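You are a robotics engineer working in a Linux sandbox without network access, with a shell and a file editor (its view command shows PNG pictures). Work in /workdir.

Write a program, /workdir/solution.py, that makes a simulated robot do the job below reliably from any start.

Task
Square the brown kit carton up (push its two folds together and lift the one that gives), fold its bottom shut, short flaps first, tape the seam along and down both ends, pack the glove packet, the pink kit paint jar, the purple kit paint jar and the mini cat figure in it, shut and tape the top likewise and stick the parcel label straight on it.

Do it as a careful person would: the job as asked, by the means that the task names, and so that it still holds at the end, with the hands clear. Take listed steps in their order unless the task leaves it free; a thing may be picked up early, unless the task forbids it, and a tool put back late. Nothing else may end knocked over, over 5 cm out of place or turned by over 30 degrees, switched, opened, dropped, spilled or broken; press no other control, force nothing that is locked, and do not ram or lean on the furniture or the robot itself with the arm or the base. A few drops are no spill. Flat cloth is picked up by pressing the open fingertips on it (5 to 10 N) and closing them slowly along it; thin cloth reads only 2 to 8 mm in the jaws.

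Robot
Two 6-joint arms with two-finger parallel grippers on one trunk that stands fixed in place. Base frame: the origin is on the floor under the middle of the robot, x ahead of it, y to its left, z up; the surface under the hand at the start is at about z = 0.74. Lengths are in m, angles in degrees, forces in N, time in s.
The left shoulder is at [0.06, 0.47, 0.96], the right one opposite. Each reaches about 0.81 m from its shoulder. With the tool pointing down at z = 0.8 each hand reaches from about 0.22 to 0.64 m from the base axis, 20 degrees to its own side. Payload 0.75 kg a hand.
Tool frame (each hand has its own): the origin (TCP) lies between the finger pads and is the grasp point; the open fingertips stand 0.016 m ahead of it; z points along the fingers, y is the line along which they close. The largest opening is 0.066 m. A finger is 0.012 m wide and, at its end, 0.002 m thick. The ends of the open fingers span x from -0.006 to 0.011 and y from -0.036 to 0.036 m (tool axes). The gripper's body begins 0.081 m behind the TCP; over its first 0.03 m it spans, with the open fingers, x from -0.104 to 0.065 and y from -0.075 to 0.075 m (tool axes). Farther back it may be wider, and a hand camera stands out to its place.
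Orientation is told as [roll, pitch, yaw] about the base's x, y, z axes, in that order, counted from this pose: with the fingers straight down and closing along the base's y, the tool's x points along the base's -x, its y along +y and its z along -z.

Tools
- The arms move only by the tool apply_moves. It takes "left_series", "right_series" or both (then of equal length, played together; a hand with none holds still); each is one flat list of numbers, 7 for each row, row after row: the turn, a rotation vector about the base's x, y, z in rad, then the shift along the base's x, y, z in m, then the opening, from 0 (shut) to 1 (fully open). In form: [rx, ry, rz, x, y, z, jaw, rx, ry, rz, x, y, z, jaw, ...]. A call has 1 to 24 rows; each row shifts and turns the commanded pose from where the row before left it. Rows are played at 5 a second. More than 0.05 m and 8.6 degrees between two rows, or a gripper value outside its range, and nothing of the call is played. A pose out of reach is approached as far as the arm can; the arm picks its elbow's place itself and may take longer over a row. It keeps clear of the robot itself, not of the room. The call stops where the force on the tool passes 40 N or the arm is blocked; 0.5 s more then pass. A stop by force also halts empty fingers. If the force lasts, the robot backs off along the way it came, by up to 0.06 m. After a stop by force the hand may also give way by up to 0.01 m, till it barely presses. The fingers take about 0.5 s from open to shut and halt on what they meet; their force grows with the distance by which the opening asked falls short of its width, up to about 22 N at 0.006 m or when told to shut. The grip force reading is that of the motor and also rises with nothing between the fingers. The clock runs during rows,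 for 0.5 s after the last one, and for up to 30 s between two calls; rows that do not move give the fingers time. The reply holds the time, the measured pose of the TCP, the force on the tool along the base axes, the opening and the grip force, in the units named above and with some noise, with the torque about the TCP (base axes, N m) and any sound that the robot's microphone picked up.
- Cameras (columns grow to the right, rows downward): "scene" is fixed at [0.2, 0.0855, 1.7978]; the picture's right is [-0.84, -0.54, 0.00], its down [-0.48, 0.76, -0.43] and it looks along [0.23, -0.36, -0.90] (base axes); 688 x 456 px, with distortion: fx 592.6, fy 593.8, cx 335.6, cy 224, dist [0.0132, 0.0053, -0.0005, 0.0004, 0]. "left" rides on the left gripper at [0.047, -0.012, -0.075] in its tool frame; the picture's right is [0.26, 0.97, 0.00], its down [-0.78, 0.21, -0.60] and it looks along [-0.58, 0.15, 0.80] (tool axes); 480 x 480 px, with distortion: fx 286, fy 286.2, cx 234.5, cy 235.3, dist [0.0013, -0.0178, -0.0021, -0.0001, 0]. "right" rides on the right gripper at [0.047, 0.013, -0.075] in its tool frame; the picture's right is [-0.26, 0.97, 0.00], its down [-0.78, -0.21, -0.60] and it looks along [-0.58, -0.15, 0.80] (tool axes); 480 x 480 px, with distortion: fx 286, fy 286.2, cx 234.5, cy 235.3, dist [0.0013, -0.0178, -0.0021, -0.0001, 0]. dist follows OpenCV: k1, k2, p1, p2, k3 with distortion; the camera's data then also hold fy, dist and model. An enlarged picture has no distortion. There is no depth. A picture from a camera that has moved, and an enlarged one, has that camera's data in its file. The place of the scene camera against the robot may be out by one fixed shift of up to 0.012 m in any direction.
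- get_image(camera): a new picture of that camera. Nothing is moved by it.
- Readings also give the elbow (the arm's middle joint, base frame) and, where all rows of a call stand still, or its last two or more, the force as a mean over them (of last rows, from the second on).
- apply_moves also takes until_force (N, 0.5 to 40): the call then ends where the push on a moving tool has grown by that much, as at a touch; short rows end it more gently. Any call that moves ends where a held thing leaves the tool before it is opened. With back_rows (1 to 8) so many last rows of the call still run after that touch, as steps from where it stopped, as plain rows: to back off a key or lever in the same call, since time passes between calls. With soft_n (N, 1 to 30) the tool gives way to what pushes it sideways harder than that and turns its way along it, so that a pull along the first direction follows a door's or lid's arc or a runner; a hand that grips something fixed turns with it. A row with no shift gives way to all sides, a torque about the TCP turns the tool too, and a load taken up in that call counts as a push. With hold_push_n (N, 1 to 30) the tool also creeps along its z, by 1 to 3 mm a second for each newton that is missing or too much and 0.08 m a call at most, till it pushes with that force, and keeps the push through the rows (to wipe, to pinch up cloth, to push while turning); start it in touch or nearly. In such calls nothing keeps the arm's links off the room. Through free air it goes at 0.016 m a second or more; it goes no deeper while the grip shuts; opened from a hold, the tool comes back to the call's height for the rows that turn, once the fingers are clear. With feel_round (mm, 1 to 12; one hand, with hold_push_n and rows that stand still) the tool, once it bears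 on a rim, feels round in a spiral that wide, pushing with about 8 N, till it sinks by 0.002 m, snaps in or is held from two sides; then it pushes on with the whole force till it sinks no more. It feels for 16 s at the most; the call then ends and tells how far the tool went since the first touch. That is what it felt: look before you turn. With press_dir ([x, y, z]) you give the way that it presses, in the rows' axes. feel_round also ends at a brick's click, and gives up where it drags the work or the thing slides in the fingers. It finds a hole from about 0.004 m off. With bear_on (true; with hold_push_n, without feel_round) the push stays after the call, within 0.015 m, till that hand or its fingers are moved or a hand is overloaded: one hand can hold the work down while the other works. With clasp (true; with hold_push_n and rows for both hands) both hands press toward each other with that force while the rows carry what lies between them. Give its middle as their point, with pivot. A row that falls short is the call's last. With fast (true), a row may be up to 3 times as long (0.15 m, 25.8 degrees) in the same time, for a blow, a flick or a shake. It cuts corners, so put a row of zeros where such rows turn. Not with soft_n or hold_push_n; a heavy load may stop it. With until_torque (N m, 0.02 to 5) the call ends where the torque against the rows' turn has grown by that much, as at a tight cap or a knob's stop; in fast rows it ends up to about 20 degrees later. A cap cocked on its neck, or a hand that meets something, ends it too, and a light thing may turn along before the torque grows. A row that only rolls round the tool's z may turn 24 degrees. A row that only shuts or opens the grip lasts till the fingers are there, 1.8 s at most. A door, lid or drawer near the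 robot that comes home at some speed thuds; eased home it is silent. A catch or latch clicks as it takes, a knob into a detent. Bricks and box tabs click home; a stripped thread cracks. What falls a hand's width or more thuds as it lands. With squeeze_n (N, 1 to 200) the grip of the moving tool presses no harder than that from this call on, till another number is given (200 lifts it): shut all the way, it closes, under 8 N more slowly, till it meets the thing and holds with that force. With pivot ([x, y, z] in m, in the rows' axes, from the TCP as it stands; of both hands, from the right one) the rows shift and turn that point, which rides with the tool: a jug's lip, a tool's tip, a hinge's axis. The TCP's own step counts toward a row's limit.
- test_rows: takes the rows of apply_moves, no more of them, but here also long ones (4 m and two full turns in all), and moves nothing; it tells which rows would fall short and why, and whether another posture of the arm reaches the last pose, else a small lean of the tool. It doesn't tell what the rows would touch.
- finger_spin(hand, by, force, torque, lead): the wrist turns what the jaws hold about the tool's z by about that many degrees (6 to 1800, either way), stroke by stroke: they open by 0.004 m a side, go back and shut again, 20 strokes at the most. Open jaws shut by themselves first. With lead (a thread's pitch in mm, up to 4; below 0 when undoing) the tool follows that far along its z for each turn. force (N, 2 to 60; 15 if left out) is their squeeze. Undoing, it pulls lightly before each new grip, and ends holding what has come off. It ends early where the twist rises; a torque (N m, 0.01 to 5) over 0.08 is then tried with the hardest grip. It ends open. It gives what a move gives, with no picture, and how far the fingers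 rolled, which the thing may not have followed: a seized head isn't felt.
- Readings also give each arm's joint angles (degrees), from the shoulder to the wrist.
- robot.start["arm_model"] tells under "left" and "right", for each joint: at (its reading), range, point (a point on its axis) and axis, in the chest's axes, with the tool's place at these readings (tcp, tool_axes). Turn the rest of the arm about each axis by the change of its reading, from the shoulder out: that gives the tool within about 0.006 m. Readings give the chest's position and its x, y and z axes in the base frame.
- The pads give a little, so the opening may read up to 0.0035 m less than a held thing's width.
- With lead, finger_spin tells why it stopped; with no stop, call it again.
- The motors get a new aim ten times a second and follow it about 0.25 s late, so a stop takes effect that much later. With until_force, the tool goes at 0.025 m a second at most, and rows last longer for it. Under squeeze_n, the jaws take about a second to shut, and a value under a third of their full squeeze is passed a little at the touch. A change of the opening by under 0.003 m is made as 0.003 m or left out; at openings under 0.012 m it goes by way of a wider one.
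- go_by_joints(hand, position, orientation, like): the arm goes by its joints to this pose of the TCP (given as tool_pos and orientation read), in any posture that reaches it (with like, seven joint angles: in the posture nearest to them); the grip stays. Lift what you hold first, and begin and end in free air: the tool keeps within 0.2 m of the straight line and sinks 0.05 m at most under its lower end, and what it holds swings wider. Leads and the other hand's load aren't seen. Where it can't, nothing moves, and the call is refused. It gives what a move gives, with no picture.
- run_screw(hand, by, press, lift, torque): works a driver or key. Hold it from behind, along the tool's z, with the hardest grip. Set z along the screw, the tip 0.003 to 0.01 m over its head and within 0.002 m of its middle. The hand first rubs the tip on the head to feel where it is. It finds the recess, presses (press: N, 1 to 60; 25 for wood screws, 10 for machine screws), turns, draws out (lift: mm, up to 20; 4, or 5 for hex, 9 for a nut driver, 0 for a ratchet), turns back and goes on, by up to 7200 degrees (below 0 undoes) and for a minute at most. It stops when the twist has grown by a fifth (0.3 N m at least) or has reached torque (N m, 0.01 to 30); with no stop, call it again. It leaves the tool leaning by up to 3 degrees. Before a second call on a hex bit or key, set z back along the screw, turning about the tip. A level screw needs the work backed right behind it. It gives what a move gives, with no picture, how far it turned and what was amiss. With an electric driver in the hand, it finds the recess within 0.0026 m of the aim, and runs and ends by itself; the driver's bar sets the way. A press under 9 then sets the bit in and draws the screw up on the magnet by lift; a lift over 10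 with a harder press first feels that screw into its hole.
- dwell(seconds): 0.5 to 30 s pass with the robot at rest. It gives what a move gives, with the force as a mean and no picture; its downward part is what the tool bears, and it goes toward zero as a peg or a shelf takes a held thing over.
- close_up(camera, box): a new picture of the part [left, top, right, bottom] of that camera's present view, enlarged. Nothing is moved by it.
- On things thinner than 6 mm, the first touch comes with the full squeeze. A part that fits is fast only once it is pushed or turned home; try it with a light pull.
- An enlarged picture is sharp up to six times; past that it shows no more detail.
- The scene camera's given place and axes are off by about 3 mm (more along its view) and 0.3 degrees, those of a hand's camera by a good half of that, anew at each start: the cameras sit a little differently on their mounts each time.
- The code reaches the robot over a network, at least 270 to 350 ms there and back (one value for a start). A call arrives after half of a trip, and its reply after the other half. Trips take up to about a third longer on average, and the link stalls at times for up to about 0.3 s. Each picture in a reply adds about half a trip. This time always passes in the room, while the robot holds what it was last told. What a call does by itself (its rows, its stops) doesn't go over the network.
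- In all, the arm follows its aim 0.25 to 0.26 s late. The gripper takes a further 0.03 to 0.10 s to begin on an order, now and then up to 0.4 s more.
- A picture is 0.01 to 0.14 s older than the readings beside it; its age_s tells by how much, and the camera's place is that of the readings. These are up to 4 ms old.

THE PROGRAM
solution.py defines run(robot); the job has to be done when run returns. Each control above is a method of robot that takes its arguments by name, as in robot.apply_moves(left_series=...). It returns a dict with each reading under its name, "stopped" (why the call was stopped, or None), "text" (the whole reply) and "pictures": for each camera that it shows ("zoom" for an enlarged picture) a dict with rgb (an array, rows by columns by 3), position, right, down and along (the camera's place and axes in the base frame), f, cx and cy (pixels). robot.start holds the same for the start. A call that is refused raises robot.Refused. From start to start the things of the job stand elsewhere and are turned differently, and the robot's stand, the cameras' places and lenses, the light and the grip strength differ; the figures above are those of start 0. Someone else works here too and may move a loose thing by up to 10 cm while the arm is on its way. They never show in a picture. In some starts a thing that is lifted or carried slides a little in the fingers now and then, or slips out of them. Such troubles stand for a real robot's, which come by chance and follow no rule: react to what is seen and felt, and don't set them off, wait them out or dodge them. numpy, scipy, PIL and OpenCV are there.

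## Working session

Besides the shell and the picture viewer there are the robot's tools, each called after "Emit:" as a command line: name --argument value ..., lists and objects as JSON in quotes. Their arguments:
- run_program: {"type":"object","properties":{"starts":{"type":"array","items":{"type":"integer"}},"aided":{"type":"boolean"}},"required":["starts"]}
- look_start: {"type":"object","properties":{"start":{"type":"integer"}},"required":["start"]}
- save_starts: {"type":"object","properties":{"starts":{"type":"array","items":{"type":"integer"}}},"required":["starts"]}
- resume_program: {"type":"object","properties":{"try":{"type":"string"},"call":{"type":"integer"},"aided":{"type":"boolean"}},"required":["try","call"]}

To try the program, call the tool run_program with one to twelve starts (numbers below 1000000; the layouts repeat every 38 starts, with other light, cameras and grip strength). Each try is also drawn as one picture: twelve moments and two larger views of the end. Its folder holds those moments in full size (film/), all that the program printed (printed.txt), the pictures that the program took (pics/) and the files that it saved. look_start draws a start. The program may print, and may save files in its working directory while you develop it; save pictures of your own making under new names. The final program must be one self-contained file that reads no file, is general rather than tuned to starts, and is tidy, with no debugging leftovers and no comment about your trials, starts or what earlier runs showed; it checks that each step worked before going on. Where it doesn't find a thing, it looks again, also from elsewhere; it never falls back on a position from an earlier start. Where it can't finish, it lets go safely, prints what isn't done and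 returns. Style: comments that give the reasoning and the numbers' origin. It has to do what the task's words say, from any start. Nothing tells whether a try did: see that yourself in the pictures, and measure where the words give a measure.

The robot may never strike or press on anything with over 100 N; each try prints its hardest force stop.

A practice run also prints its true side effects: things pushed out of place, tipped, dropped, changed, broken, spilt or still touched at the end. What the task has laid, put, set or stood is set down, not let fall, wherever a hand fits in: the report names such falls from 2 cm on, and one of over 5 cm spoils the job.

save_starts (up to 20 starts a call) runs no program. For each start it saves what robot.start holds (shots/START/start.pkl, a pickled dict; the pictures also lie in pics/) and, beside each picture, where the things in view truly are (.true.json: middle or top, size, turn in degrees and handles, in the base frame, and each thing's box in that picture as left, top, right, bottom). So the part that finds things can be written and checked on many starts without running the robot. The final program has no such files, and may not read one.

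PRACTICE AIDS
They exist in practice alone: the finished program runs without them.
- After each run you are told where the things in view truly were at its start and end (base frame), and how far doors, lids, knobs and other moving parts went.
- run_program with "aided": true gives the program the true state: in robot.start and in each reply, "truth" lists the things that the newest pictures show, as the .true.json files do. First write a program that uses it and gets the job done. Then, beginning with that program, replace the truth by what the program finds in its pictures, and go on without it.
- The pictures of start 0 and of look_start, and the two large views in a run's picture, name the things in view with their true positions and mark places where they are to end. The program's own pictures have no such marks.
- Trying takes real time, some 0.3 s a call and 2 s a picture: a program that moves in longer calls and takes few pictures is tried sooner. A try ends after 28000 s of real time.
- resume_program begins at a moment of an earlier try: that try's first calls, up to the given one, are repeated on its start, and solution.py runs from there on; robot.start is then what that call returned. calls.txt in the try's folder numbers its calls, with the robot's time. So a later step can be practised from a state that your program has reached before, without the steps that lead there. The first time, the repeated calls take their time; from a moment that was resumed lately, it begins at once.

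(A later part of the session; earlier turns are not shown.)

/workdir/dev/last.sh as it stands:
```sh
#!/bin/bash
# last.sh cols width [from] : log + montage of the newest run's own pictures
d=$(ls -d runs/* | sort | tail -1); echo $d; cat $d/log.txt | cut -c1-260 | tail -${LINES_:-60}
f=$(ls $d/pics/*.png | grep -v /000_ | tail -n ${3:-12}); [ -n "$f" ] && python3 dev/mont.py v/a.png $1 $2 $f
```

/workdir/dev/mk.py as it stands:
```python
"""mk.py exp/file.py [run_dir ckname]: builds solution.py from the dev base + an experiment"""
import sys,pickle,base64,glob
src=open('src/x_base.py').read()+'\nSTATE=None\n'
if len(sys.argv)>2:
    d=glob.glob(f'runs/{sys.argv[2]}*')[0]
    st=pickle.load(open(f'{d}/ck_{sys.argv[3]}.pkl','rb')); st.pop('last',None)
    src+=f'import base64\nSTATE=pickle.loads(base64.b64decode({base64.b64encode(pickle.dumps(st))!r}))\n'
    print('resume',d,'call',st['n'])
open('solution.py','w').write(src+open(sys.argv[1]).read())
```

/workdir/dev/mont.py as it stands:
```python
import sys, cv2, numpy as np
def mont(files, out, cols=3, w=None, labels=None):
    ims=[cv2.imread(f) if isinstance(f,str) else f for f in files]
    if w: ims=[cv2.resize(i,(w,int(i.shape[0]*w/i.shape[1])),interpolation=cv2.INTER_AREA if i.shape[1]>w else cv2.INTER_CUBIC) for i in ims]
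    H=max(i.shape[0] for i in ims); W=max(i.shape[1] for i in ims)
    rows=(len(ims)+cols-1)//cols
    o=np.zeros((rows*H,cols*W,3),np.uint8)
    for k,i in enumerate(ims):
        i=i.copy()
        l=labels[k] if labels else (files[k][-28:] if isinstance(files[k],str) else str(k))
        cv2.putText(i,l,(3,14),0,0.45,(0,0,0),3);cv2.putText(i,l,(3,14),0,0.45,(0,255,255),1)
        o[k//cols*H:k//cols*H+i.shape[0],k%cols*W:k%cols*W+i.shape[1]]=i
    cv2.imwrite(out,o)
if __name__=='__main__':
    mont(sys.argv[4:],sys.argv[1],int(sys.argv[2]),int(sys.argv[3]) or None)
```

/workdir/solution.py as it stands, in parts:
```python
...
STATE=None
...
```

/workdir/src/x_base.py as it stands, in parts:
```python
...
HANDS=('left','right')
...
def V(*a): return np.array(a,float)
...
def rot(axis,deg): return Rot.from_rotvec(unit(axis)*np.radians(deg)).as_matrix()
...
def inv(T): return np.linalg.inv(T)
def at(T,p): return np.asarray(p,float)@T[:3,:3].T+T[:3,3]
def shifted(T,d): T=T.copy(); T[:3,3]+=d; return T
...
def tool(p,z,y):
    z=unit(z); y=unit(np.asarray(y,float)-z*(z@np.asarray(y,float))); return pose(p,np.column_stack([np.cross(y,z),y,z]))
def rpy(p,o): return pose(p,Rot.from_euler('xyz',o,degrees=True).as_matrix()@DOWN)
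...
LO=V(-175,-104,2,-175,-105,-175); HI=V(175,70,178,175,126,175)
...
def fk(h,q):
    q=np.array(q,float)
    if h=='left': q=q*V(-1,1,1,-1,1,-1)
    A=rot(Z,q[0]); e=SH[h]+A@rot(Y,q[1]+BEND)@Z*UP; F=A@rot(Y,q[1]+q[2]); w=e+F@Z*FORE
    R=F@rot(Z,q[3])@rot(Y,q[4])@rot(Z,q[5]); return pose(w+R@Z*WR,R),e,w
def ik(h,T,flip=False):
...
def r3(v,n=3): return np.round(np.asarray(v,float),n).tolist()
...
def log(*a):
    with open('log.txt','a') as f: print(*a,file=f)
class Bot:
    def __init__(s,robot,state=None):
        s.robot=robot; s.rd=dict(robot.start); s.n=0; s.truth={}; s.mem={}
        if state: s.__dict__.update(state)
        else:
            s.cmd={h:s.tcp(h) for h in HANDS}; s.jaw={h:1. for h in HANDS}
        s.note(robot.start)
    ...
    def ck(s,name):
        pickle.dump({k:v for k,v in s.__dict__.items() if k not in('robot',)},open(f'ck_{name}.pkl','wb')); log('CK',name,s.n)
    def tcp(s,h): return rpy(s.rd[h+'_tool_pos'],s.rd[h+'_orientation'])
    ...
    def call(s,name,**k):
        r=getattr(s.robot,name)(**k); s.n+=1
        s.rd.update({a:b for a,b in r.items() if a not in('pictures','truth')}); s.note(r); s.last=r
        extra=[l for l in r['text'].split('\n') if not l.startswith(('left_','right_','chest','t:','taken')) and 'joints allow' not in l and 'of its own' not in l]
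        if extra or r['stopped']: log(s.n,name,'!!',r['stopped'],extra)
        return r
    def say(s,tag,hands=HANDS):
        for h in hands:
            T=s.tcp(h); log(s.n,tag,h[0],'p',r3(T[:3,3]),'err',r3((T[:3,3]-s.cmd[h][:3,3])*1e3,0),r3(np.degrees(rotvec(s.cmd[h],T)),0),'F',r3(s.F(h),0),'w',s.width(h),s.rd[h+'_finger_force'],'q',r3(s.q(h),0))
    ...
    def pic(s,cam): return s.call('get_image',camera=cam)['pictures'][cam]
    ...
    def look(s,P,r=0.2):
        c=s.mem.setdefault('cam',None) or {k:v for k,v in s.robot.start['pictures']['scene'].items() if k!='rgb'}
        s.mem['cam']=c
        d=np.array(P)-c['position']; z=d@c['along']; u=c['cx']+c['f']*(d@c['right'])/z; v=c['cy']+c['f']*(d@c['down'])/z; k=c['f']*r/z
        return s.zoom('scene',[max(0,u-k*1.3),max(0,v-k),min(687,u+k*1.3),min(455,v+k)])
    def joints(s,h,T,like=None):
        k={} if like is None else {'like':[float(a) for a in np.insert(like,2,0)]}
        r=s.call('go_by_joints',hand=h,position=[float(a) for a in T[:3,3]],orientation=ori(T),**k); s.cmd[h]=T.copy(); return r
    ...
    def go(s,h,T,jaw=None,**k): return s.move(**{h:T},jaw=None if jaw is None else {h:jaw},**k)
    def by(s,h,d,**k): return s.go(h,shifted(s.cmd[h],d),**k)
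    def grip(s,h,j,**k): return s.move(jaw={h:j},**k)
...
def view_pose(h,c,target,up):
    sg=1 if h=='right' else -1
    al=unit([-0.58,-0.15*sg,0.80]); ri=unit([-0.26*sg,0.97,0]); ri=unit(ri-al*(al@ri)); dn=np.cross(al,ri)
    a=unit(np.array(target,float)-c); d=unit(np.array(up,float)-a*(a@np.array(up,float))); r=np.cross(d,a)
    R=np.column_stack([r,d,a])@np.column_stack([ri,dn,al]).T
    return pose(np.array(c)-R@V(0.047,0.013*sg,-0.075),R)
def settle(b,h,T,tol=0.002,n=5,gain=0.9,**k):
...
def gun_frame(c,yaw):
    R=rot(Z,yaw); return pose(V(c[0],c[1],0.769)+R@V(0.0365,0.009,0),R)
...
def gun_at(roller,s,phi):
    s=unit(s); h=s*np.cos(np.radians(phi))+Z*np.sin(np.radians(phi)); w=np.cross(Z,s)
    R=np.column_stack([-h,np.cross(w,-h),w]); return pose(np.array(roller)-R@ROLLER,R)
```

View /workdir/v/a.png

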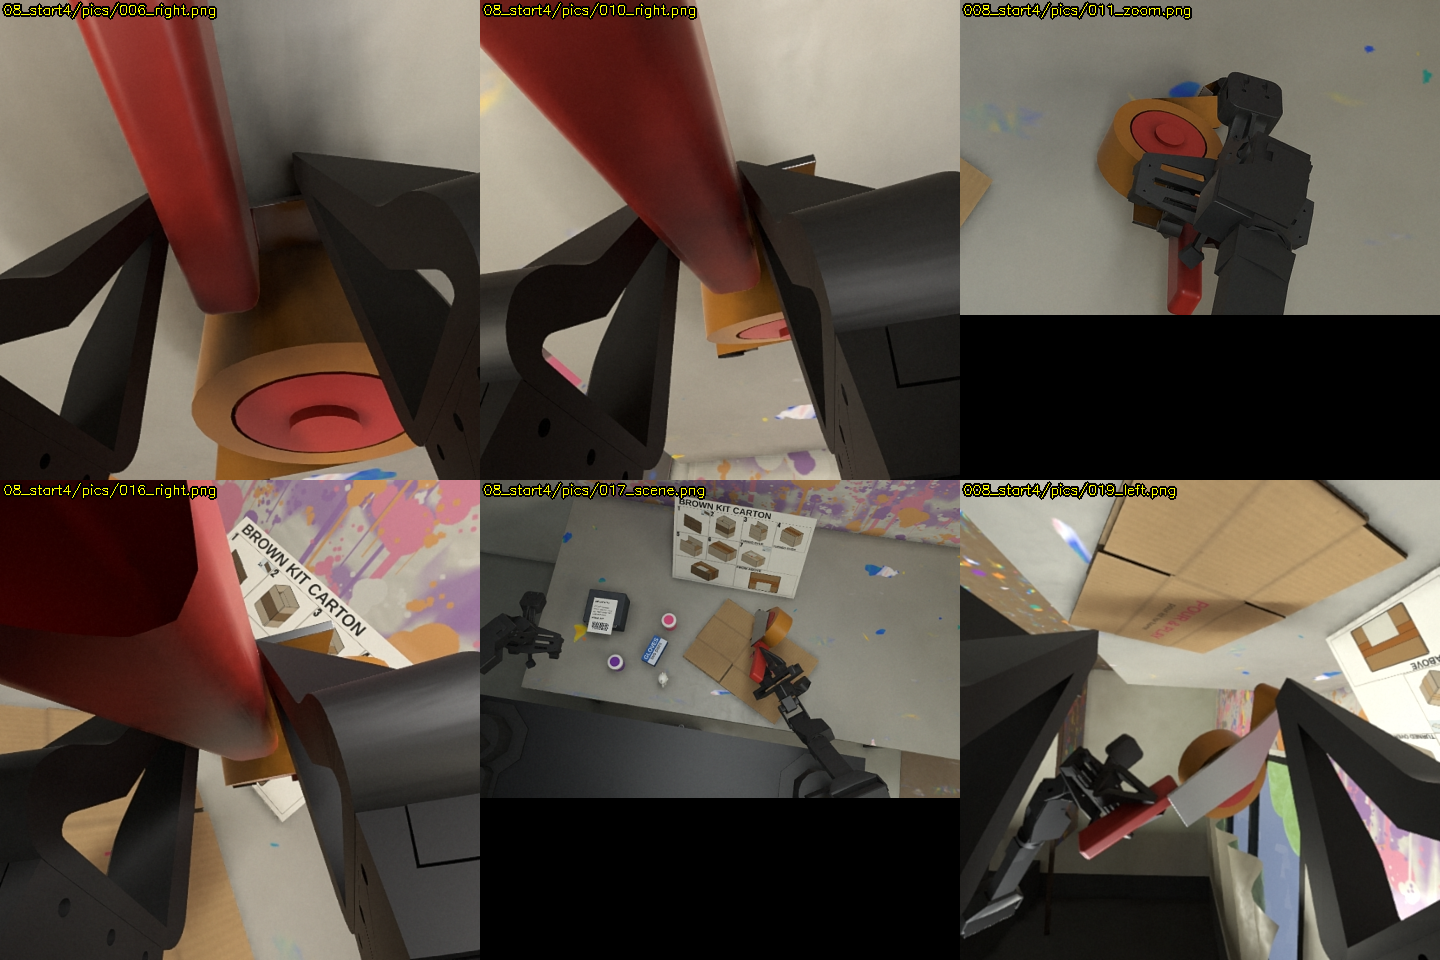

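```bash
cd /workdir; cat > exp/e3.py <<'E'
def run(robot):
    b=Bot(robot,STATE); h='right'
    b.joints('left',rpy([0.3,0.3,1.05],[0,0,0]))
    c,yaw=[0.473,-0.619],-11
    for tilt,u,w in ((0,-0.085,-0.011),(30,-0.080,-0.010),(45,-0.080,-0.008),(60,-0.082,-0.004),(-25,-0.095,-0.010)):
        G=gun_frame(c,yaw)
        H=tool([u,-0.0245,w],rot(Y,-tilt)@-Z,[0,1,0]); T=G@H
        b.joints(h,shifted(T,[0,0,0.1])); settle(b,h,shifted(T,[0,0,0.05]),jaw=0.7); settle(b,h,T); b.say(f'at {tilt}',[h])
        b.grip(h,0); b.say('shut',[h]); b.ck(f'shut{tilt}')
        b.by(h,[0,0,0.07],v=0.05); b.say('up',[h]); b.pic('scene')
        log(b.truth.get('red tape gun'))
        b.by(h,[0,0,-0.062],v=0.05); b.say('down',[h]); b.grip(h,0.7); b.by(h,[0,0,0.1])
        b.joints(h,rpy([0.3,-0.3,1.05],[0,0,0])); b.pic('scene'); t=b.truth['red tape gun']; log(t); c,yaw=t['centre'],t['yaw']
E
python3 dev/mk.py exp/e3.py
```

```text
(no output)
```

Emit:
run_program --starts '[4]' --aided true

```text
start 4: the program ran to its end; ended at 112 s after 76 calls; force stops 2, the hardest at 43 N; side effects: none; picture: runs/009_start4/film.png
truly, at the start (base frame, m): glove packet middle [0.406, 0.068, 0.753], turned -18.0 degrees; brown kit carton inside top [0.427, -0.156, 0.818], turned -118.0 degrees; kit paint jar middle [0.506, 0.037, 0.765], turned -179.0 degrees; kit paint jar middle [0.345, 0.178, 0.765], turned 126.0 degrees; mini cat figure middle [0.316, 0.018, 0.778], turned 3.0 degrees; parcel label middle [0.479, 0.243, 0.815], turned -89.0 degrees; label feeder middle [0.505, 0.243, 0.777], turned -89.0 degrees; brown kit carton left bottom flap middle [0.408, -0.106, 0.748], turned to 0.0 degrees (shut 90.0, open 0.0); brown kit carton front bottom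 flap middle [0.388, -0.136, 0.742], turned to 0.0 degrees (shut 90.0, open 0.0); brown kit carton back bottom flap middle [0.319, -0.268, 0.751], turned to 0.0 degrees (shut 90.0, open 0.0); brown kit carton left wall middle [0.483, -0.146, 0.748], turned to 2.0 degrees (shut 90.0, open 0.0); brown kit carton back wall middle [0.397, -0.31, 0.751], turned to 178.0 degrees (shut 90.0, open 0.0); brown kit carton left top flap middle [0.558, -0.185, 0.748], turned to 0.0 degrees (shut 90.0, open 0.0); brown kit carton front top flap middle [0.545, -0.218, 0.742], turned to 0.0 degrees (shut 90.0, open 0.0); brown kit carton back top flap middle [0.476, -0.351, 0.751], turned to 0.0 degrees (shut 90.0, open 0.0)
truly, at the end (base frame, m): glove packet middle [0.406, 0.068, 0.753], turned -18.0 degrees; brown kit carton inside top [0.427, -0.156, 0.818], turned -118.0 degrees; kit paint jar middle [0.506, 0.037, 0.765], turned -179.0 degrees; kit paint jar middle [0.345, 0.178, 0.765], turned 126.0 degrees; mini cat figure middle [0.316, 0.018, 0.778], turned 3.0 degrees; parcel label middle [0.479, 0.243, 0.815], turned -89.0 degrees; brown kit carton back bottom flap middle [0.319, -0.268, 0.751], turned to 0.0 degrees (shut 90.0, open 0.0); brown kit carton back wall middle [0.397, -0.31, 0.751], turned to 178.0 degrees (shut 90.0, open 0.0); brown kit carton back top flap middle [0.476, -0.351, 0.751], turned to 0.0 degrees (shut 90.0, open 0.0); label feeder middle [0.505, 0.243, 0.777], turned -89.0 degrees; brown kit carton front bottom flap middle [0.388, -0.136, 0.742], turned to 0.0 degrees (shut 90.0, open 0.0); brown kit carton left bottom flap middle [0.408, -0.106, 0.748], turned to 0.0 degrees (shut 90.0, open 0.0); brown kit carton left wall middle [0.483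, -0.146, 0.748], turned to 2.0 degrees (shut 90.0, open 0.0); brown kit carton front top flap middle [0.545, -0.218, 0.742], turned to 0.0 degrees (shut 90.0, open 0.0); brown kit carton left top flap middle [0.558, -0.185, 0.748], turned to 0.0 degrees (shut 90.0, open 0.0); red tape gun middle [0.467, -0.575, 0.769], turned 8.0 degrees
truly, parts that move: brown kit carton left bottom flap turns from 90 (shut) to 0 (open) degrees: 0 at the start, 0 to 0 on the way, 0 at the end; brown kit carton front bottom flap turns from 90 (shut) to 0 (open) degrees: 0 at the start, 0 to 0 on the way, 0 at the end; brown kit carton back bottom flap turns from 90 (shut) to 0 (open) degrees: 0 at the start, 0 to 0 on the way, 0 at the end; brown kit carton left wall turns from 90 (shut) to 0 (open) degrees: 2 at the start, 2 to 2 on the way, 2 at the end; brown kit carton back wall turns from 90 (shut) to 0 (open) degrees: 178 at the start, 178 to 178 on the way, 178 at the end; brown kit carton left top flap turns from 90 (shut) to 0 (open) degrees: 0 at the start, 0 to 0 on the way, 0 at the end; brown kit carton front top flap turns from 90 (shut) to 0 (open) degrees: 0 at the start, 0 to 0 on the way, 0 at the end; brown kit carton back top flap turns from 90 (shut) to 0 (open) degrees: 0 at the start, 0 to 0 on the way, 0 at the end
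```

```bash
cd /workdir; dev/last.sh 3 480
```

```text
runs/009_start4
32 apply_moves !! None ['stops so far: 1, the hardest at 40 N']
33 apply_moves !! None ['stops so far: 1, the hardest at 40 N']
34 apply_moves !! None ['stops so far: 1, the hardest at 40 N']
35 apply_moves !! None ['stops so far: 1, the hardest at 40 N']
36 apply_moves !! None ['stops so far: 1, the hardest at 40 N']
37 apply_moves !! None ['stops so far: 1, the hardest at 40 N']
37 at 45 r p [0.428, -0.616, 0.763] err [4.0, -4.0, 6.0] [-1.0, -1.0, 0.0] F [-1.0, -2.0, 14.0] w 0.0459 0.1 q [-30.0, 28.0, 139.0, -31.0, -34.0, 9.0]
38 apply_moves !! None ['stops so far: 1, the hardest at 40 N']
38 shut r p [0.428, -0.617, 0.762] err [4.0, -5.0, 5.0] [-1.0, -1.0, -0.0] F [2.0, -3.0, 10.0] w 0.0223 33.2 q [-30.0, 28.0, 139.0, -30.0, -34.0, 9.0]
CK shut45 38
39 apply_moves !! None ['stops so far: 1, the hardest at 40 N']
39 up r p [0.418, -0.61, 0.81] err [-6.0, 2.0, -17.0] [1.0, 2.0, 0.0] F [4.0, -3.0, -12.0] w 0.0223 33.4 q [-30.0, 16.0, 141.0, -48.0, -22.0, 28.0]
{'name': 'red tape gun', 'centre': [0.464, -0.58, 0.815], 'size': [0.307, 0.125, 0.058], 'yaw': 1.0, 'tilt': 1, 'foot_top_z': [0.782, 0.848], 'handles': [[0.371, -0.599, 0.817]], 'n': 40}
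41 apply_moves !! None ['stops so far: 1, the hardest at 40 N']
41 down r p [0.419, -0.61, 0.762] err [-5.0, 2.0, -3.0] [0.0, 1.0, -0.0] F [-6.0, 3.0, 10.0] w 0.0223 33.1 q [-30.0, 27.0, 140.0, -32.0, -32.0, 11.0]
42 apply_moves !! None ['stops so far: 1, the hardest at 40 N']
43 apply_moves !! None ['stops so far: 1, the hardest at 40 N']
44 go_by_joints !! None ['stops so far: 1, the hardest at 40 N']
{'name': 'red tape gun', 'centre': [0.467, -0.575, 0.769], 'size': [0.307, 0.125, 0.058], 'yaw': 3.0, 'tilt': 0, 'foot_top_z': [0.74, 0.798], 'handles': [[0.375, -0.597, 0.769]], 'n': 45}
46 go_by_joints !! None ['stops so far: 1, the hardest at 40 N']
47 apply_moves !! None ['stops so far: 1, the hardest at 40 N']
48 apply_moves !! None ['stops so far: 1, the hardest at 40 N']
49 apply_moves !! None ['stops so far: 1, the hardest at 40 N']
50 apply_moves !! None ['stops so far: 1, the hardest at 40 N']
51 apply_moves !! None ['stops so far: 1, the hardest at 40 N']
52 apply_moves !! None ['stops so far: 1, the hardest at 40 N']
53 apply_moves !! None ['stops so far: 1, the hardest at 40 N']
54 apply_moves !! stopped in row 2 (right hand): the force on the tool passed its limit at 43 N (the readings are from after the stop); the commanded pose is now the measured one ['stops so far: 2, the hardest at 43 N', 'stopped in row 2 (right hand): the forc
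54 at 60 r p [0.436, -0.6, 0.798] err [0.0, 0.0, 0.0] [0.0, 0.0, 0.0] F [0.0, 1.0, 3.0] w 0.0471 3.3 q [-35.0, 32.0, 142.0, -38.0, -61.0, -1.0]
55 apply_moves !! None ['stops so far: 2, the hardest at 43 N']
55 shut r p [0.437, -0.602, 0.802] err [1.0, -1.0, 3.0] [-0.0, -0.0, -0.0] F [0.0, 0.0, 4.0] w 0.0 22.6 q [-35.0, 32.0, 142.0, -38.0, -61.0, -2.0]
CK shut60 55
56 apply_moves !! None ['stops so far: 2, the hardest at 43 N']
56 up r p [0.436, -0.601, 0.863] err [0.0, -1.0, -6.0] [0.0, 0.0, 0.0] F [4.0, -3.0, -7.0] w 0.0 22.3 q [-35.0, 16.0, 145.0, -45.0, -50.0, 10.0]
{'name': 'red tape gun', 'centre': [0.468, -0.575, 0.769], 'size': [0.307, 0.125, 0.058], 'yaw': 6.0, 'tilt': 0, 'foot_top_z': [0.74, 0.798], 'handles': [[0.377, -0.602, 0.769]], 'n': 57}
58 apply_moves !! None ['stops so far: 2, the hardest at 43 N']
58 down r p [0.433, -0.599, 0.808] err [-3.0, 2.0, 1.0] [0.0, 0.0, 0.0] F [-2.0, 3.0, 6.0] w 0.0 22.1 q [-35.0, 30.0, 144.0, -39.0, -60.0, 0.0]
59 apply_moves !! None ['stops so far: 2, the hardest at 43 N']
60 apply_moves !! None ['stops so far: 2, the hardest at 43 N']
61 go_by_joints !! None ['stops so far: 2, the hardest at 43 N']
{'name': 'red tape gun', 'centre': [0.468, -0.575, 0.769], 'size': [0.307, 0.125, 0.058], 'yaw': 6.0, 'tilt': 0, 'foot_top_z': [0.74, 0.798], 'handles': [[0.377, -0.602, 0.769]], 'n': 62}
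63 go_by_joints !! None ['stops so far: 2, the hardest at 43 N']
64 apply_moves !! None ['stops so far: 2, the hardest at 43 N']
65 apply_moves !! None ['stops so far: 2, the hardest at 43 N']
66 apply_moves !! None ['stops so far: 2, the hardest at 43 N']
67 apply_moves !! None ['stops so far: 2, the hardest at 43 N']
68 apply_moves !! None ['stops so far: 2, the hardest at 43 N']
68 at -25 r p [0.411, -0.596, 0.761] err [-0.0, 1.0, -0.0] [0.0, 0.0, -0.0] F [-2.0, 1.0, 5.0] w 0.0459 0.1 q [-15.0, 40.0, 95.0, -9.0, 69.0, -16.0]
69 apply_moves !! None ['stops so far: 2, the hardest at 43 N']
69 shut r p [0.411, -0.597, 0.76] err [-1.0, 1.0, -1.0] [0.0, 0.0, -0.0] F [-7.0, 0.0, 6.0] w 0.0223 33.2 q [-15.0, 40.0, 95.0, -10.0, 69.0, -16.0]
CK shut-25 69
70 apply_moves !! None ['stops so far: 2, the hardest at 43 N']
70 up r p [0.401, -0.595, 0.811] err [-10.0, 3.0, -21.0] [1.0, 3.0, -0.0] F [-0.0, -0.0, -9.0] w 0.0217 32.9 q [-15.0, 34.0, 95.0, -9.0, 77.0, -17.0]
{'name': 'red tape gun', 'centre': [0.46, -0.571, 0.802], 'size': [0.307, 0.125, 0.058], 'yaw': 8.0, 'tilt': 15, 'foot_top_z': [0.733, 0.871], 'handles': [[0.373, -0.601, 0.826]], 'n': 71}
72 apply_moves !! None ['stops so far: 2, the hardest at 43 N']
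72 down r p [0.41, -0.597, 0.768] err [-1.0, 1.0, -1.0] [0.0, 0.0, -0.0] F [-1.0, 0.0, 4.0] w 0.0217 32.6 q [-15.0, 39.0, 95.0, -9.0, 70.0, -16.0]
73 apply_moves !! None ['stops so far: 2, the hardest at 43 N']
74 apply_moves !! None ['stops so far: 2, the hardest at 43 N']
75 go_by_joints !! None ['stops so far: 2, the hardest at 43 N']
{'name': 'red tape gun', 'centre': [0.467, -0.575, 0.769], 'size': [0.307, 0.125, 0.058], 'yaw': 8.0, 'tilt': 0, 'foot_top_z': [0.74, 0.798], 'handles': [[0.377, -0.605, 0.769]], 'n': 76}
```

```bash
cd /workdir; sed -i "s/and 'of its own' not in l\]/and 'of its own' not in l and 'so far' not in l and l!=r['stopped']]/" src/x_base.py; grep -v "None \['stops so far" runs/009_start4/log.txt | head -22 | cut -c1-230; python3 dev/mont.py v/a.png 3 560 $(ls runs/009_start4/pics/*scene.png | sed -n '2p;4p;6p')
```

```text
4 at 0 r p [0.421, -0.625, 0.758] err [-1.0, 0.0, -0.0] [0.0, 0.0, 0.0] F [2.0, -0.0, 3.0] w 0.0459 0.0 q [-23.0, 30.0, 110.0, 0.0, 40.0, -13.0]
5 shut r p [0.42, -0.625, 0.755] err [-2.0, -0.0, -3.0] [0.0, 0.0, -0.0] F [3.0, -2.0, 8.0] w 0.0198 32.9 q [-23.0, 31.0, 110.0, -0.0, 40.0, -12.0]
CK shut0 5
6 up r p [0.41, -0.621, 0.805] err [-12.0, 4.0, -23.0] [1.0, 3.0, -0.0] F [-1.0, 1.0, -10.0] w 0.0198 32.8 q [-23.0, 24.0, 110.0, 0.0, 50.0, -12.0]
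{'name': 'red tape gun', 'centre': [0.462, -0.61, 0.817], 'size': [0.307, 0.125, 0.058], 'yaw': -9.0, 'tilt': 3, 'foot_top_z': [0.78, 0.853], 'handles': [[0.367, -0.613, 0.821]], 'n': 7}
8 down r p [0.419, -0.624, 0.763] err [-3.0, 1.0, -3.0] [0.0, 1.0, -0.0] F [2.0, -1.0, -1.0] w 0.0198 33.1 q [-23.0, 30.0, 110.0, 0.0, 41.0, -12.0]
{'name': 'red tape gun', 'centre': [0.469, -0.615, 0.769], 'size': [0.307, 0.125, 0.058], 'yaw': -11.0, 'tilt': 0, 'foot_top_z': [0.74, 0.798], 'handles': [[0.374, -0.614, 0.769]], 'n': 10}
16 apply_moves !! stopped in row 2 (right hand): the force on the tool passed its limit at 40 N (the readings are from after the stop); the commanded pose is now the measured one ['stops so far: 1, the hardest at 40 N', 'stopped i
16 at 30 r p [0.421, -0.623, 0.759] err [0.0, 0.0, 0.0] [0.0, 0.0, 0.0] F [-0.0, -0.0, 4.0] w 0.0468 1.2 q [-27.0, 24.0, 132.0, 128.0, 9.0, -143.0]
17 shut r p [0.42, -0.623, 0.759] err [-1.0, -1.0, 0.0] [0.0, 0.0, -1.0] F [-2.0, 0.0, 2.0] w 0.022 33.2 q [-27.0, 24.0, 132.0, 127.0, 9.0, -141.0]
CK shut30 17
18 up r p [0.414, -0.62, 0.814] err [-8.0, 3.0, -14.0] [1.0, 2.0, -0.0] F [2.0, 1.0, -9.0] w 0.0217 32.9 q [-27.0, 13.0, 133.0, 42.0, 11.0, -57.0]
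{'name': 'red tape gun', 'centre': [0.464, -0.599, 0.816], 'size': [0.307, 0.125, 0.058], 'yaw': -8.0, 'tilt': 8, 'foot_top_z': [0.764, 0.868], 'handles': [[0.37, -0.604, 0.83]], 'n': 19}
20 down r p [0.421, -0.623, 0.77] err [-0.0, -0.0, 3.0] [-1.0, -0.0, 1.0] F [-0.0, 2.0, 0.0] w 0.0217 32.9 q [-26.0, 22.0, 133.0, 119.0, 8.0, -135.0]
{'name': 'red tape gun', 'centre': [0.471, -0.604, 0.769], 'size': [0.307, 0.125, 0.058], 'yaw': -6.0, 'tilt': 0, 'foot_top_z': [0.74, 0.798], 'handles': [[0.376, -0.611, 0.769]], 'n': 24}
37 at 45 r p [0.428, -0.616, 0.763] err [4.0, -4.0, 6.0] [-1.0, -1.0, 0.0] F [-1.0, -2.0, 14.0] w 0.0459 0.1 q [-30.0, 28.0, 139.0, -31.0, -34.0, 9.0]
38 shut r p [0.428, -0.617, 0.762] err [4.0, -5.0, 5.0] [-1.0, -1.0, -0.0] F [2.0, -3.0, 10.0] w 0.0223 33.2 q [-30.0, 28.0, 139.0, -30.0, -34.0, 9.0]
CK shut45 38
39 up r p [0.418, -0.61, 0.81] err [-6.0, 2.0, -17.0] [1.0, 2.0, 0.0] F [4.0, -3.0, -12.0] w 0.0223 33.4 q [-30.0, 16.0, 141.0, -48.0, -22.0, 28.0]
{'name': 'red tape gun', 'centre': [0.464, -0.58, 0.815], 'size': [0.307, 0.125, 0.058], 'yaw': 1.0, 'tilt': 1, 'foot_top_z': [0.782, 0.848], 'handles': [[0.371, -0.599, 0.817]], 'n': 40}
41 down r p [0.419, -0.61, 0.762] err [-5.0, 2.0, -3.0] [0.0, 1.0, -0.0] F [-6.0, 3.0, 10.0] w 0.0223 33.1 q [-30.0, 27.0, 140.0, -32.0, -32.0, 11.0]
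{'name': 'red tape gun', 'centre': [0.467, -0.575, 0.769], 'size': [0.307, 0.125, 0.058], 'yaw': 3.0, 'tilt': 0, 'foot_top_z': [0.74, 0.798], 'handles': [[0.375, -0.597, 0.769]], 'n': 45}
```

```bash
cd /workdir; cat >> src/x_base.py <<'E'
def near_ik(h,T,q0):
    c=[q for q in (ik(h,T),ik(h,T,True)) if q is not None and (q>=LO).all() and (q<=HI).all()]
    return min(c,key=lambda q:np.abs(q-q0).sum()) if c else None
def jgo(b,h,T,q=None,**k):
    q0=near_ik(h,b.cmd[h],b.q(h)); q0=b.q(h) if q0 is None else q0
    q=near_ik(h,T,q0) if q is None else q
    n=int(np.abs(q-q0).max()/5)+1
    return b.go(h,[fk(h,q0+(q-q0)*(i+1)/n)[0] for i in range(n)],**k)
def gun_truth(b):
    t=b.truth['red tape gun']; c=V(*t['centre']); hd=V(*t['handles'][0]); return t['centre'],t['handles'][0],t['tilt'],t['foot_top_z']
def gun_pred(G):
    return r3(at(G,[-0.0365,-0.009,0])),r3(at(G,[-0.1305,-0.026,0])),round(np.degrees(np.arccos(G[2,2])))
E
cat > exp/e4.py <<'E'
def run(robot):
    b=Bot(robot,STATE); h='right'
    H=tool([-0.085,-0.0245,-0.014],[0,0,-1],[0,1,0])
    def chk(tag):
        b.say(tag,[h]); b.pic('left'); log('   true',gun_truth(b),'pred',gun_pred(b.tcp(h)@inv(H)))
    b.by(h,[0,0,0.2],v=0.08)
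    s=Y
    T=gun_at([0.44,-0.40,0.83],s,60)@H; log(ik(h,T))
    jgo(b,h,T,v=0.12,w=30)
    b.joints('left',view_pose('left',V(0.36,-0.03,0.88),[0.44,-0.36,0.80],[0,0,1])); chk('turned')
    b.ck('turned')
    settle(b,h,gun_at([0.44,-0.40,0.775],s,60)@H); chk('low')
    for i in range(4):
        b.by(h,[0,0,-0.008],v=0.03); b.say('press',[h])
    chk('pressed'); b.ck('pressed')
    for i in range(3):
        b.by(h,s*0.04,v=0.04); chk('roll')
    b.look([0.44,-0.36,0.76],0.12); b.ck('rolled')
    b.by(h,[0,0,0.06],v=0.04); chk('lift'); b.look([0.44,-0.36,0.76],0.12)
E
python3 dev/mk.py exp/e4.py 009 shut0
```

```text
resume runs/009_start4 call 5
```

Emit:
resume_program --try "runs/009_start4" --call 5 --aided true

```text
start 4: the program crashed; ended at 47 s after 24 calls; force stops 0; side effects: pk gun is still touched; picture: runs/010_start4/film.png
truly, at the start (base frame, m): glove packet middle [0.406, 0.068, 0.753], turned -18.0 degrees; brown kit carton inside top [0.427, -0.156, 0.818], turned -118.0 degrees; kit paint jar middle [0.506, 0.037, 0.765], turned -179.0 degrees; kit paint jar middle [0.345, 0.178, 0.765], turned 126.0 degrees; mini cat figure middle [0.316, 0.018, 0.778], turned 3.0 degrees; parcel label middle [0.479, 0.243, 0.815], turned -89.0 degrees; label feeder middle [0.505, 0.243, 0.777], turned -89.0 degrees; brown kit carton left bottom flap middle [0.408, -0.106, 0.748], turned to 0.0 degrees (shut 90.0, open 0.0); brown kit carton front bottom flap middle [0.388, -0.136, 0.742], turned to 0.0 degrees (shut 90.0, open 0.0); brown kit carton back bottom flap middle [0.319, -0.268, 0.751], turned to 0.0 degrees (shut 90.0, open 0.0); brown kit carton left wall middle [0.483, -0.146, 0.748], turned to 2.0 degrees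 (shut 90.0, open 0.0); brown kit carton back wall middle [0.397, -0.31, 0.751], turned to 178.0 degrees (shut 90.0, open 0.0); brown kit carton left top flap middle [0.558, -0.185, 0.748], turned to 0.0 degrees (shut 90.0, open 0.0); brown kit carton front top flap middle [0.545, -0.218, 0.742], turned to 0.0 degrees (shut 90.0, open 0.0); brown kit carton back top flap middle [0.476, -0.351, 0.751], turned to 0.0 degrees (shut 90.0, open 0.0)
truly, at the end (base frame, m): brown kit carton middle [0.467, -0.177, 0.742], turned -118.0 degrees; glove packet middle [0.406, 0.068, 0.753], turned -18.0 degrees; brown kit carton inside top [0.427, -0.156, 0.818], turned -118.0 degrees; kit paint jar middle [0.506, 0.037, 0.765], turned -179.0 degrees; mini cat figure middle [0.316, 0.018, 0.778], turned 3.0 degrees; parcel label middle [0.479, 0.243, 0.815], turned -89.0 degrees; red tape gun middle [0.439, -0.242, 0.91], turned -88.0 degrees; brown kit carton left bottom flap middle [0.408, -0.106, 0.748], turned to 0.0 degrees (shut 90.0, open 0.0); brown kit carton front bottom flap middle [0.388, -0.136, 0.742], turned to -0.0 degrees (shut 90.0, open 0.0); brown kit carton left wall middle [0.483, -0.146, 0.748], turned to 2.0 degrees (shut 90.0, open 0.0); brown kit carton back bottom flap middle [0.319, -0.268, 0.751], turned to 0.0 degrees (shut 90.0, open 0.0); brown kit carton left top flap middle [0.558, -0.185, 0.748], turned to 0.0 degrees (shut 90.0, open 0.0); brown kit carton back wall middle [0.397, -0.31, 0.751], turned to 178.0 degrees (shut 90.0, open 0.0); brown kit carton front top flap middle [0.545, -0.218, 0.742], turned to 0.0 degrees (shut 90.0, open 0.0); brown kit carton back top flap middle [0.476, -0.351, 0.751], turned to 0.4 degrees (shut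 90.0, open 0.0); leaflet middle [0.762, -0.151, 0.873], turned -91.0 degrees
truly, parts that move: brown kit carton left bottom flap turns from 90 (shut) to 0 (open) degrees: 0 at the start, 0 to 0 on the way, 0 at the end; brown kit carton front bottom flap turns from 90 (shut) to 0 (open) degrees: 0 at the start, 0 to 0 on the way, -0 at the end; brown kit carton back bottom flap turns from 90 (shut) to 0 (open) degrees: 0 at the start, 0 to 0 on the way, 0 at the end; brown kit carton left wall turns from 90 (shut) to 0 (open) degrees: 2 at the start, 2 to 2 on the way, 2 at the end; brown kit carton back wall turns from 90 (shut) to 0 (open) degrees: 178 at the start, 178 to 178 on the way, 178 at the end; brown kit carton left top flap turns from 90 (shut) to 0 (open) degrees: 0 at the start, 0 to 0 on the way, 0 at the end; brown kit carton front top flap turns from 90 (shut) to 0 (open) degrees: 0 at the start, 0 to 0 on the way, 0 at the end; brown kit carton back top flap turns from 90 (shut) to 0 (open) degrees: 0 at the start, 0 to 0.4 on the way, 0.4 at the end
Traceback (most recent call last):
  File "solution.py", line 167, in run
    b.look([0.44,-0.36,0.76],0.12); b.ck('rolled')
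    ~~~~~~^^^^^^^^^^^^^^^^^^^^^^^^
  File "solution.py", line 78, in look
    c=s.mem.setdefault('cam',None) or {k:v for k,v in s.robot.start['pictures']['scene'].items() if k!='rgb'}
                                                      ~~~~~~~~~~~~~~~~~~~~~~~~~^^^^^^^^^
KeyError: 'scene'
```

```bash
cd /workdir; dev/last.sh 3 480
```

```text
runs/010_start4
[  34.68485152    0.98107432  144.31579039 -139.90985299   62.08556666
  -51.50857529]
10 turned r p [0.456, -0.336, 0.996] err [2.0, -0.0, -16.0] [0.0, 2.0, -0.0] F [6.0, 4.0, -10.0] w 0.0198 32.7 q [35.0, 3.0, 144.0, -139.0, 62.0, -50.0]
   true ([0.443, -0.358, 0.966], [0.443, -0.295, 1.038], 89, [0.802, 1.131]) pred ([0.44, -0.373, 0.962], [0.443, -0.312, 1.036], 88)
CK turned 11
17 low r p [0.453, -0.337, 0.955] err [-1.0, -2.0, -12.0] [-0.0, 2.0, -0.0] F [-1.0, -1.0, -6.0] w 0.0198 33.4 q [35.0, 14.0, 146.0, -143.0, 73.0, -42.0]
   true ([0.441, -0.357, 0.924], [0.438, -0.295, 0.996], 91, [0.759, 1.088]) pred ([0.439, -0.374, 0.921], [0.44, -0.312, 0.994], 90)
19 press r p [0.453, -0.337, 0.953] err [-1.0, -2.0, -6.0] [0.0, 2.0, -0.0] F [-0.0, -1.0, 2.0] w 0.0198 32.7 q [35.0, 15.0, 145.0, -143.0, 74.0, -42.0]
20 press r p [0.453, -0.336, 0.944] err [-2.0, -1.0, -7.0] [-0.0, 2.0, -0.0] F [-2.0, -1.0, 2.0] w 0.0198 33.4 q [35.0, 17.0, 145.0, -144.0, 76.0, -40.0]
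21 press r p [0.453, -0.336, 0.941] err [-2.0, -1.0, -2.0] [-1.0, 1.0, -0.0] F [-3.0, -2.0, 7.0] w 0.0198 32.6 q [35.0, 18.0, 145.0, -144.0, 77.0, -40.0]
22 press r p [0.453, -0.334, 0.938] err [-1.0, 1.0, 3.0] [-2.0, -0.0, 0.0] F [-3.0, -2.0, 12.0] w 0.0198 32.8 q [35.0, 20.0, 145.0, -144.0, 80.0, -40.0]
22 pressed r p [0.453, -0.334, 0.938] err [-1.0, 1.0, 3.0] [-2.0, -0.0, 0.0] F [-3.0, -2.0, 12.0] w 0.0198 32.8 q [35.0, 20.0, 145.0, -144.0, 80.0, -40.0]
   true ([0.441, -0.355, 0.908], [0.437, -0.29, 0.978], 91, [0.744, 1.072]) pred ([0.441, -0.373, 0.905], [0.438, -0.309, 0.976], 92)
CK pressed 23
24 roll r p [0.453, -0.298, 0.937] err [-1.0, -3.0, 2.0] [-2.0, -1.0, -0.0] F [-4.0, -6.0, 10.0] w 0.0198 32.6 q [42.0, 22.0, 140.0, -137.0, 79.0, -44.0]
   true ([0.44, -0.32, 0.908], [0.437, -0.254, 0.976], 91, [0.745, 1.071]) pred ([0.44, -0.337, 0.904], [0.438, -0.272, 0.974], 92)
26 roll r p [0.453, -0.259, 0.937] err [-1.0, -3.0, 2.0] [-3.0, -1.0, -0.0] F [-5.0, -6.0, 10.0] w 0.0198 32.5 q [48.0, 25.0, 134.0, -131.0, 78.0, -49.0]
   true ([0.439, -0.281, 0.909], [0.437, -0.215, 0.977], 91, [0.747, 1.072]) pred ([0.44, -0.298, 0.904], [0.438, -0.233, 0.974], 92)
28 roll r p [0.454, -0.219, 0.937] err [-0.0, -4.0, 2.0] [-2.0, -1.0, -0.0] F [-4.0, -6.0, 7.0] w 0.0198 32.7 q [52.0, 27.0, 127.0, -126.0, 77.0, -53.0]
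   true ([0.439, -0.242, 0.91], [0.437, -0.175, 0.978], 90, [0.748, 1.072]) pred ([0.441, -0.258, 0.904], [0.439, -0.193, 0.974], 92)
```

View /workdir/v/a.png

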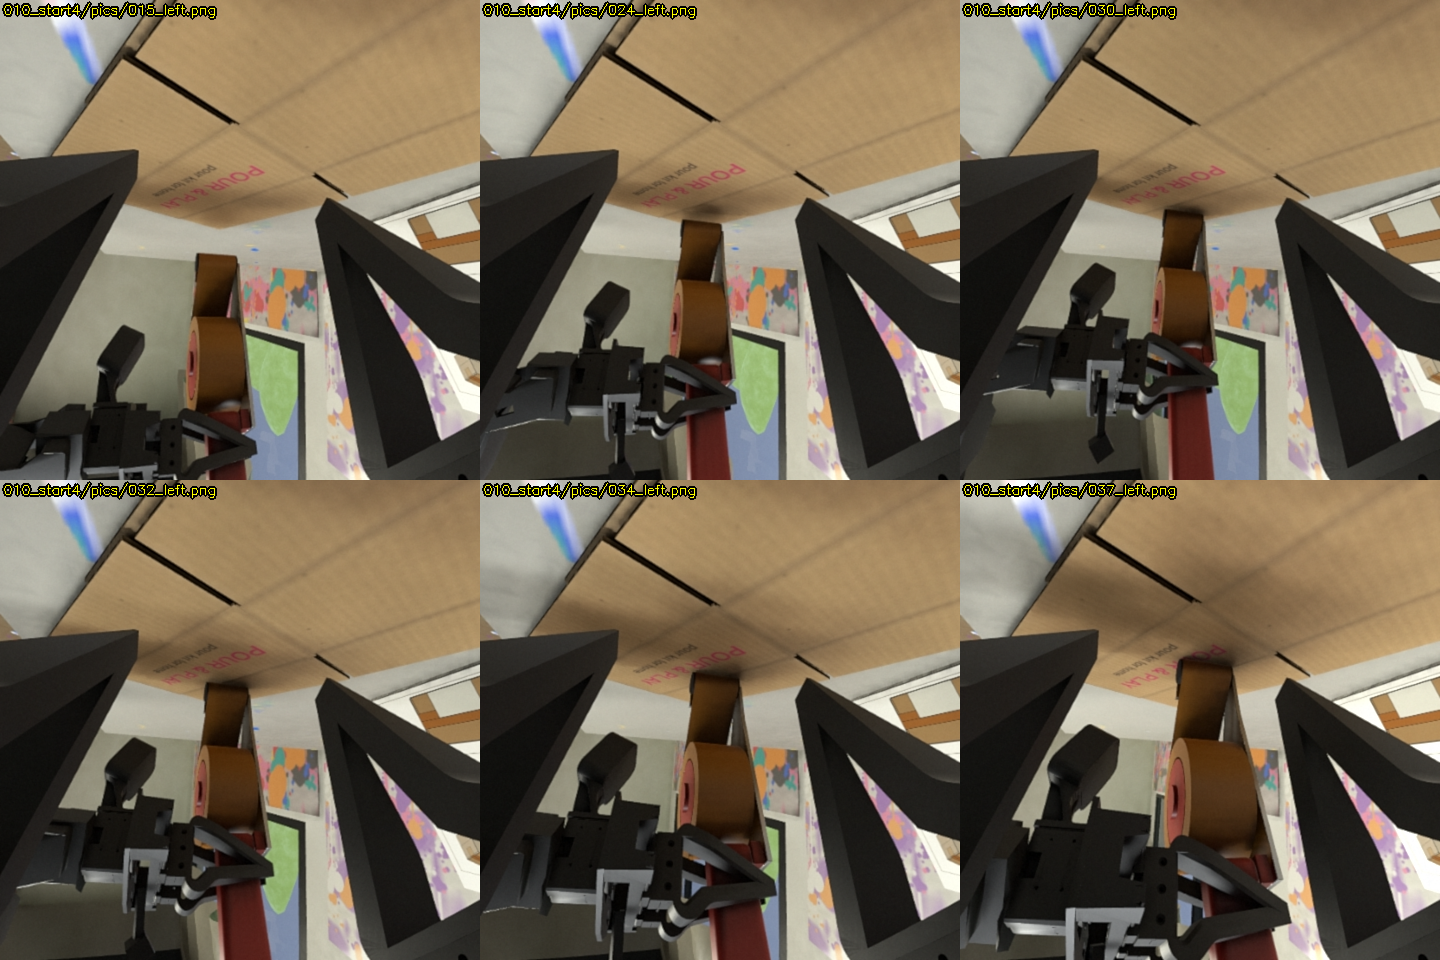

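```bash
cd /workdir; python3 - <<'E'
s=open('src/x_base.py').read()
s=s.replace("c=s.mem.setdefault('cam',None) or {k:v for k,v in s.robot.start['pictures']['scene'].items() if k!='rgb'}","c=s.mem.get('cam') or {k:v for k,v in s.pic('scene').items() if k!='rgb'}")
s=s.replace("s.jaw={h:1. for h in HANDS}","s.jaw={h:1. for h in HANDS}; s.mem['cam']={k:v for k,v in robot.start['pictures']['scene'].items() if k!='rgb'}")
open('src/x_base.py','w').write(s)
E
cat > exp/e5.py <<'E'
def run(robot):
    b=Bot(robot,STATE); h='right'; s=Y
    H=tool([-0.085,-0.0245,-0.014],[0,0,-1],[0,1,0])
    def chk(tag):
        b.say(tag,[h]); b.look([0.44,-0.33,0.76],0.09); log('   true',gun_truth(b),'pred',gun_pred(b.tcp(h)@inv(H)))
    b.by(h,s*0.1,v=0.04); chk('roll'); b.ck('rolled')
    b.by(h,[0,0.02,0.05],v=0.04); chk('lift')
    b.by(h,[0,0.04,0.0],v=0.04); chk('pull')
    b.by(h,[0,0.0,0.06],v=0.04); chk('pull')
E
python3 dev/mk.py exp/e5.py 010 pressed; ls runs/010_start4/film
```

```text
resume runs/010_start4 call 23
00_0s.png
01_5s.png
02_11s.png
03_11s.png
04_17s.png
05_23s.png
06_29s.png
07_34s.png
08_40s.png
09_40s.png
10_47s.png
11_47s.png
```

Emit:
resume_program --try "runs/010_start4" --call 23 --aided true

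```text
start 4: the program ran to its end; ended at 53 s after 9 calls; force stops 0; side effects: pk gun is still touched; picture: runs/011_start4/film.png
truly, at the start (base frame, m): glove packet middle [0.406, 0.068, 0.753], turned -18.0 degrees; brown kit carton inside top [0.427, -0.156, 0.818], turned -118.0 degrees; kit paint jar middle [0.506, 0.037, 0.765], turned -179.0 degrees; kit paint jar middle [0.345, 0.178, 0.765], turned 126.0 degrees; mini cat figure middle [0.316, 0.018, 0.778], turned 3.0 degrees; parcel label middle [0.479, 0.243, 0.815], turned -89.0 degrees; label feeder middle [0.505, 0.243, 0.777], turned -89.0 degrees; brown kit carton left bottom flap middle [0.408, -0.106, 0.748], turned to 0.0 degrees (shut 90.0, open 0.0); brown kit carton front bottom flap middle [0.388, -0.136, 0.742], turned to 0.0 degrees (shut 90.0, open 0.0); brown kit carton back bottom flap middle [0.319, -0.268, 0.751], turned to 0.0 degrees (shut 90.0, open 0.0); brown kit carton left wall middle [0.483, -0.146, 0.748], turned to 2.0 degrees (shut 90.0, open 0.0); brown kit carton back wall middle [0.397, -0.31, 0.751], turned to 178.0 degrees (shut 90.0, open 0.0); brown kit carton left top flap middle [0.558, -0.185, 0.748], turned to 0.0 degrees (shut 90.0, open 0.0); brown kit carton front top flap middle [0.545, -0.218, 0.742], turned to 0.0 degrees (shut 90.0, open 0.0); brown kit carton back top flap middle [0.476, -0.351, 0.751], turned to 0.0 degrees (shut 90.0, open 0.0)
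truly, at the end (base frame, m): brown kit carton middle [0.467, -0.177, 0.742], turned -118.0 degrees; glove packet middle [0.406, 0.068, 0.753], turned -18.0 degrees; brown kit carton inside top [0.427, -0.156, 0.818], turned -118.0 degrees; kit paint jar middle [0.506, 0.037, 0.765], turned -179.0 degrees; mini cat figure middle [0.316, 0.018, 0.778], turned 3.0 degrees; parcel label middle [0.479, 0.243, 0.815], turned -89.0 degrees; red tape gun middle [0.441, -0.21, 0.956], turned -96.0 degrees; brown kit carton left bottom flap middle [0.408, -0.106, 0.748], turned to 0.0 degrees (shut 90.0, open 0.0); brown kit carton front bottom flap middle [0.388, -0.136, 0.742], turned to -0.0 degrees (shut 90.0, open 0.0); brown kit carton left wall middle [0.483, -0.146, 0.748], turned to 2.0 degrees (shut 90.0, open 0.0); brown kit carton back bottom flap middle [0.319, -0.268, 0.751], turned to 0.0 degrees (shut 90.0, open 0.0); brown kit carton left top flap middle [0.558, -0.185, 0.748], turned to 0.0 degrees (shut 90.0, open 0.0); brown kit carton front top flap middle [0.545, -0.218, 0.742], turned to 0.0 degrees (shut 90.0, open 0.0); brown kit carton back wall middle [0.397, -0.31, 0.751], turned to 178.0 degrees (shut 90.0, open 0.0); brown kit carton back top flap middle [0.476, -0.351, 0.751], turned to 0.4 degrees (shut 90.0, open 0.0); leaflet middle [0.762, -0.151, 0.873], turned -91.0 degrees
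truly, parts that move: brown kit carton left bottom flap turns from 90 (shut) to 0 (open) degrees: 0 at the start, 0 to 0 on the way, 0 at the end; brown kit carton front bottom flap turns from 90 (shut) to 0 (open) degrees: 0 at the start, 0 to 0 on the way, -0 at the end; brown kit carton back bottom flap turns from 90 (shut) to 0 (open) degrees: 0 at the start, 0 to 0 on the way, 0 at the end; brown kit carton left wall turns from 90 (shut) to 0 (open) degrees: 2 at the start, 2 to 2 on the way, 2 at the end; brown kit carton back wall turns from 90 (shut) to 0 (open) degrees: 178 at the start, 178 to 178 on the way, 178 at the end; brown kit carton left top flap turns from 90 (shut) to 0 (open) degrees: 0 at the start, 0 to 0 on the way, 0 at the end; brown kit carton front top flap turns from 90 (shut) to 0 (open) degrees: 0 at the start, 0 to 0 on the way, 0 at the end; brown kit carton back top flap turns from 90 (shut) to 0 (open) degrees: 0 at the start, 0 to 0.4 on the way, 0.4 at the end
```

```bash
cd /workdir; dev/last.sh 2 600 4
```

```text
runs/011_start4
24 roll r p [0.455, -0.238, 0.937] err [0.0, -3.0, 2.0] [-3.0, -1.0, -0.0] F [-4.0, -6.0, 9.0] w 0.0198 33.0 q [50.0, 26.0, 131.0, -128.0, 78.0, -51.0]
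   true ([0.44, -0.261, 0.91], [0.438, -0.195, 0.978], 91, [0.747, 1.072]) pred ([0.442, -0.278, 0.904], [0.439, -0.213, 0.974], 92)
CK rolled 26
27 lift r p [0.453, -0.219, 0.959] err [-2.0, -4.0, -26.0] [-2.0, 2.0, -0.0] F [0.0, -2.0, -11.0] w 0.0195 32.7 q [53.0, 21.0, 128.0, -123.0, 72.0, -57.0]
   true ([0.437, -0.241, 0.931], [0.437, -0.177, 1.002], 89, [0.767, 1.095]) pred ([0.438, -0.257, 0.926], [0.439, -0.194, 0.997], 90)
29 pull r p [0.457, -0.186, 0.971] err [2.0, -11.0, -14.0] [-0.0, 1.0, -1.0] F [-3.0, -14.0, -3.0] w 0.0195 33.3 q [56.0, 23.0, 121.0, -118.0, 72.0, -62.0]
   true ([0.44, -0.208, 0.943], [0.441, -0.146, 1.015], 90, [0.779, 1.107]) pred ([0.442, -0.223, 0.937], [0.443, -0.161, 1.01], 90)
31 pull r p [0.46, -0.184, 0.979] err [5.0, -9.0, -66.0] [-6.0, 5.0, -2.0] F [4.0, -3.0, -31.0] w 0.0195 33.3 q [56.0, 21.0, 119.0, -114.0, 67.0, -73.0]
   true ([0.441, -0.21, 0.956], [0.447, -0.14, 1.021], 87, [0.795, 1.118]) pred ([0.442, -0.225, 0.95], [0.449, -0.155, 1.015], 87)
```

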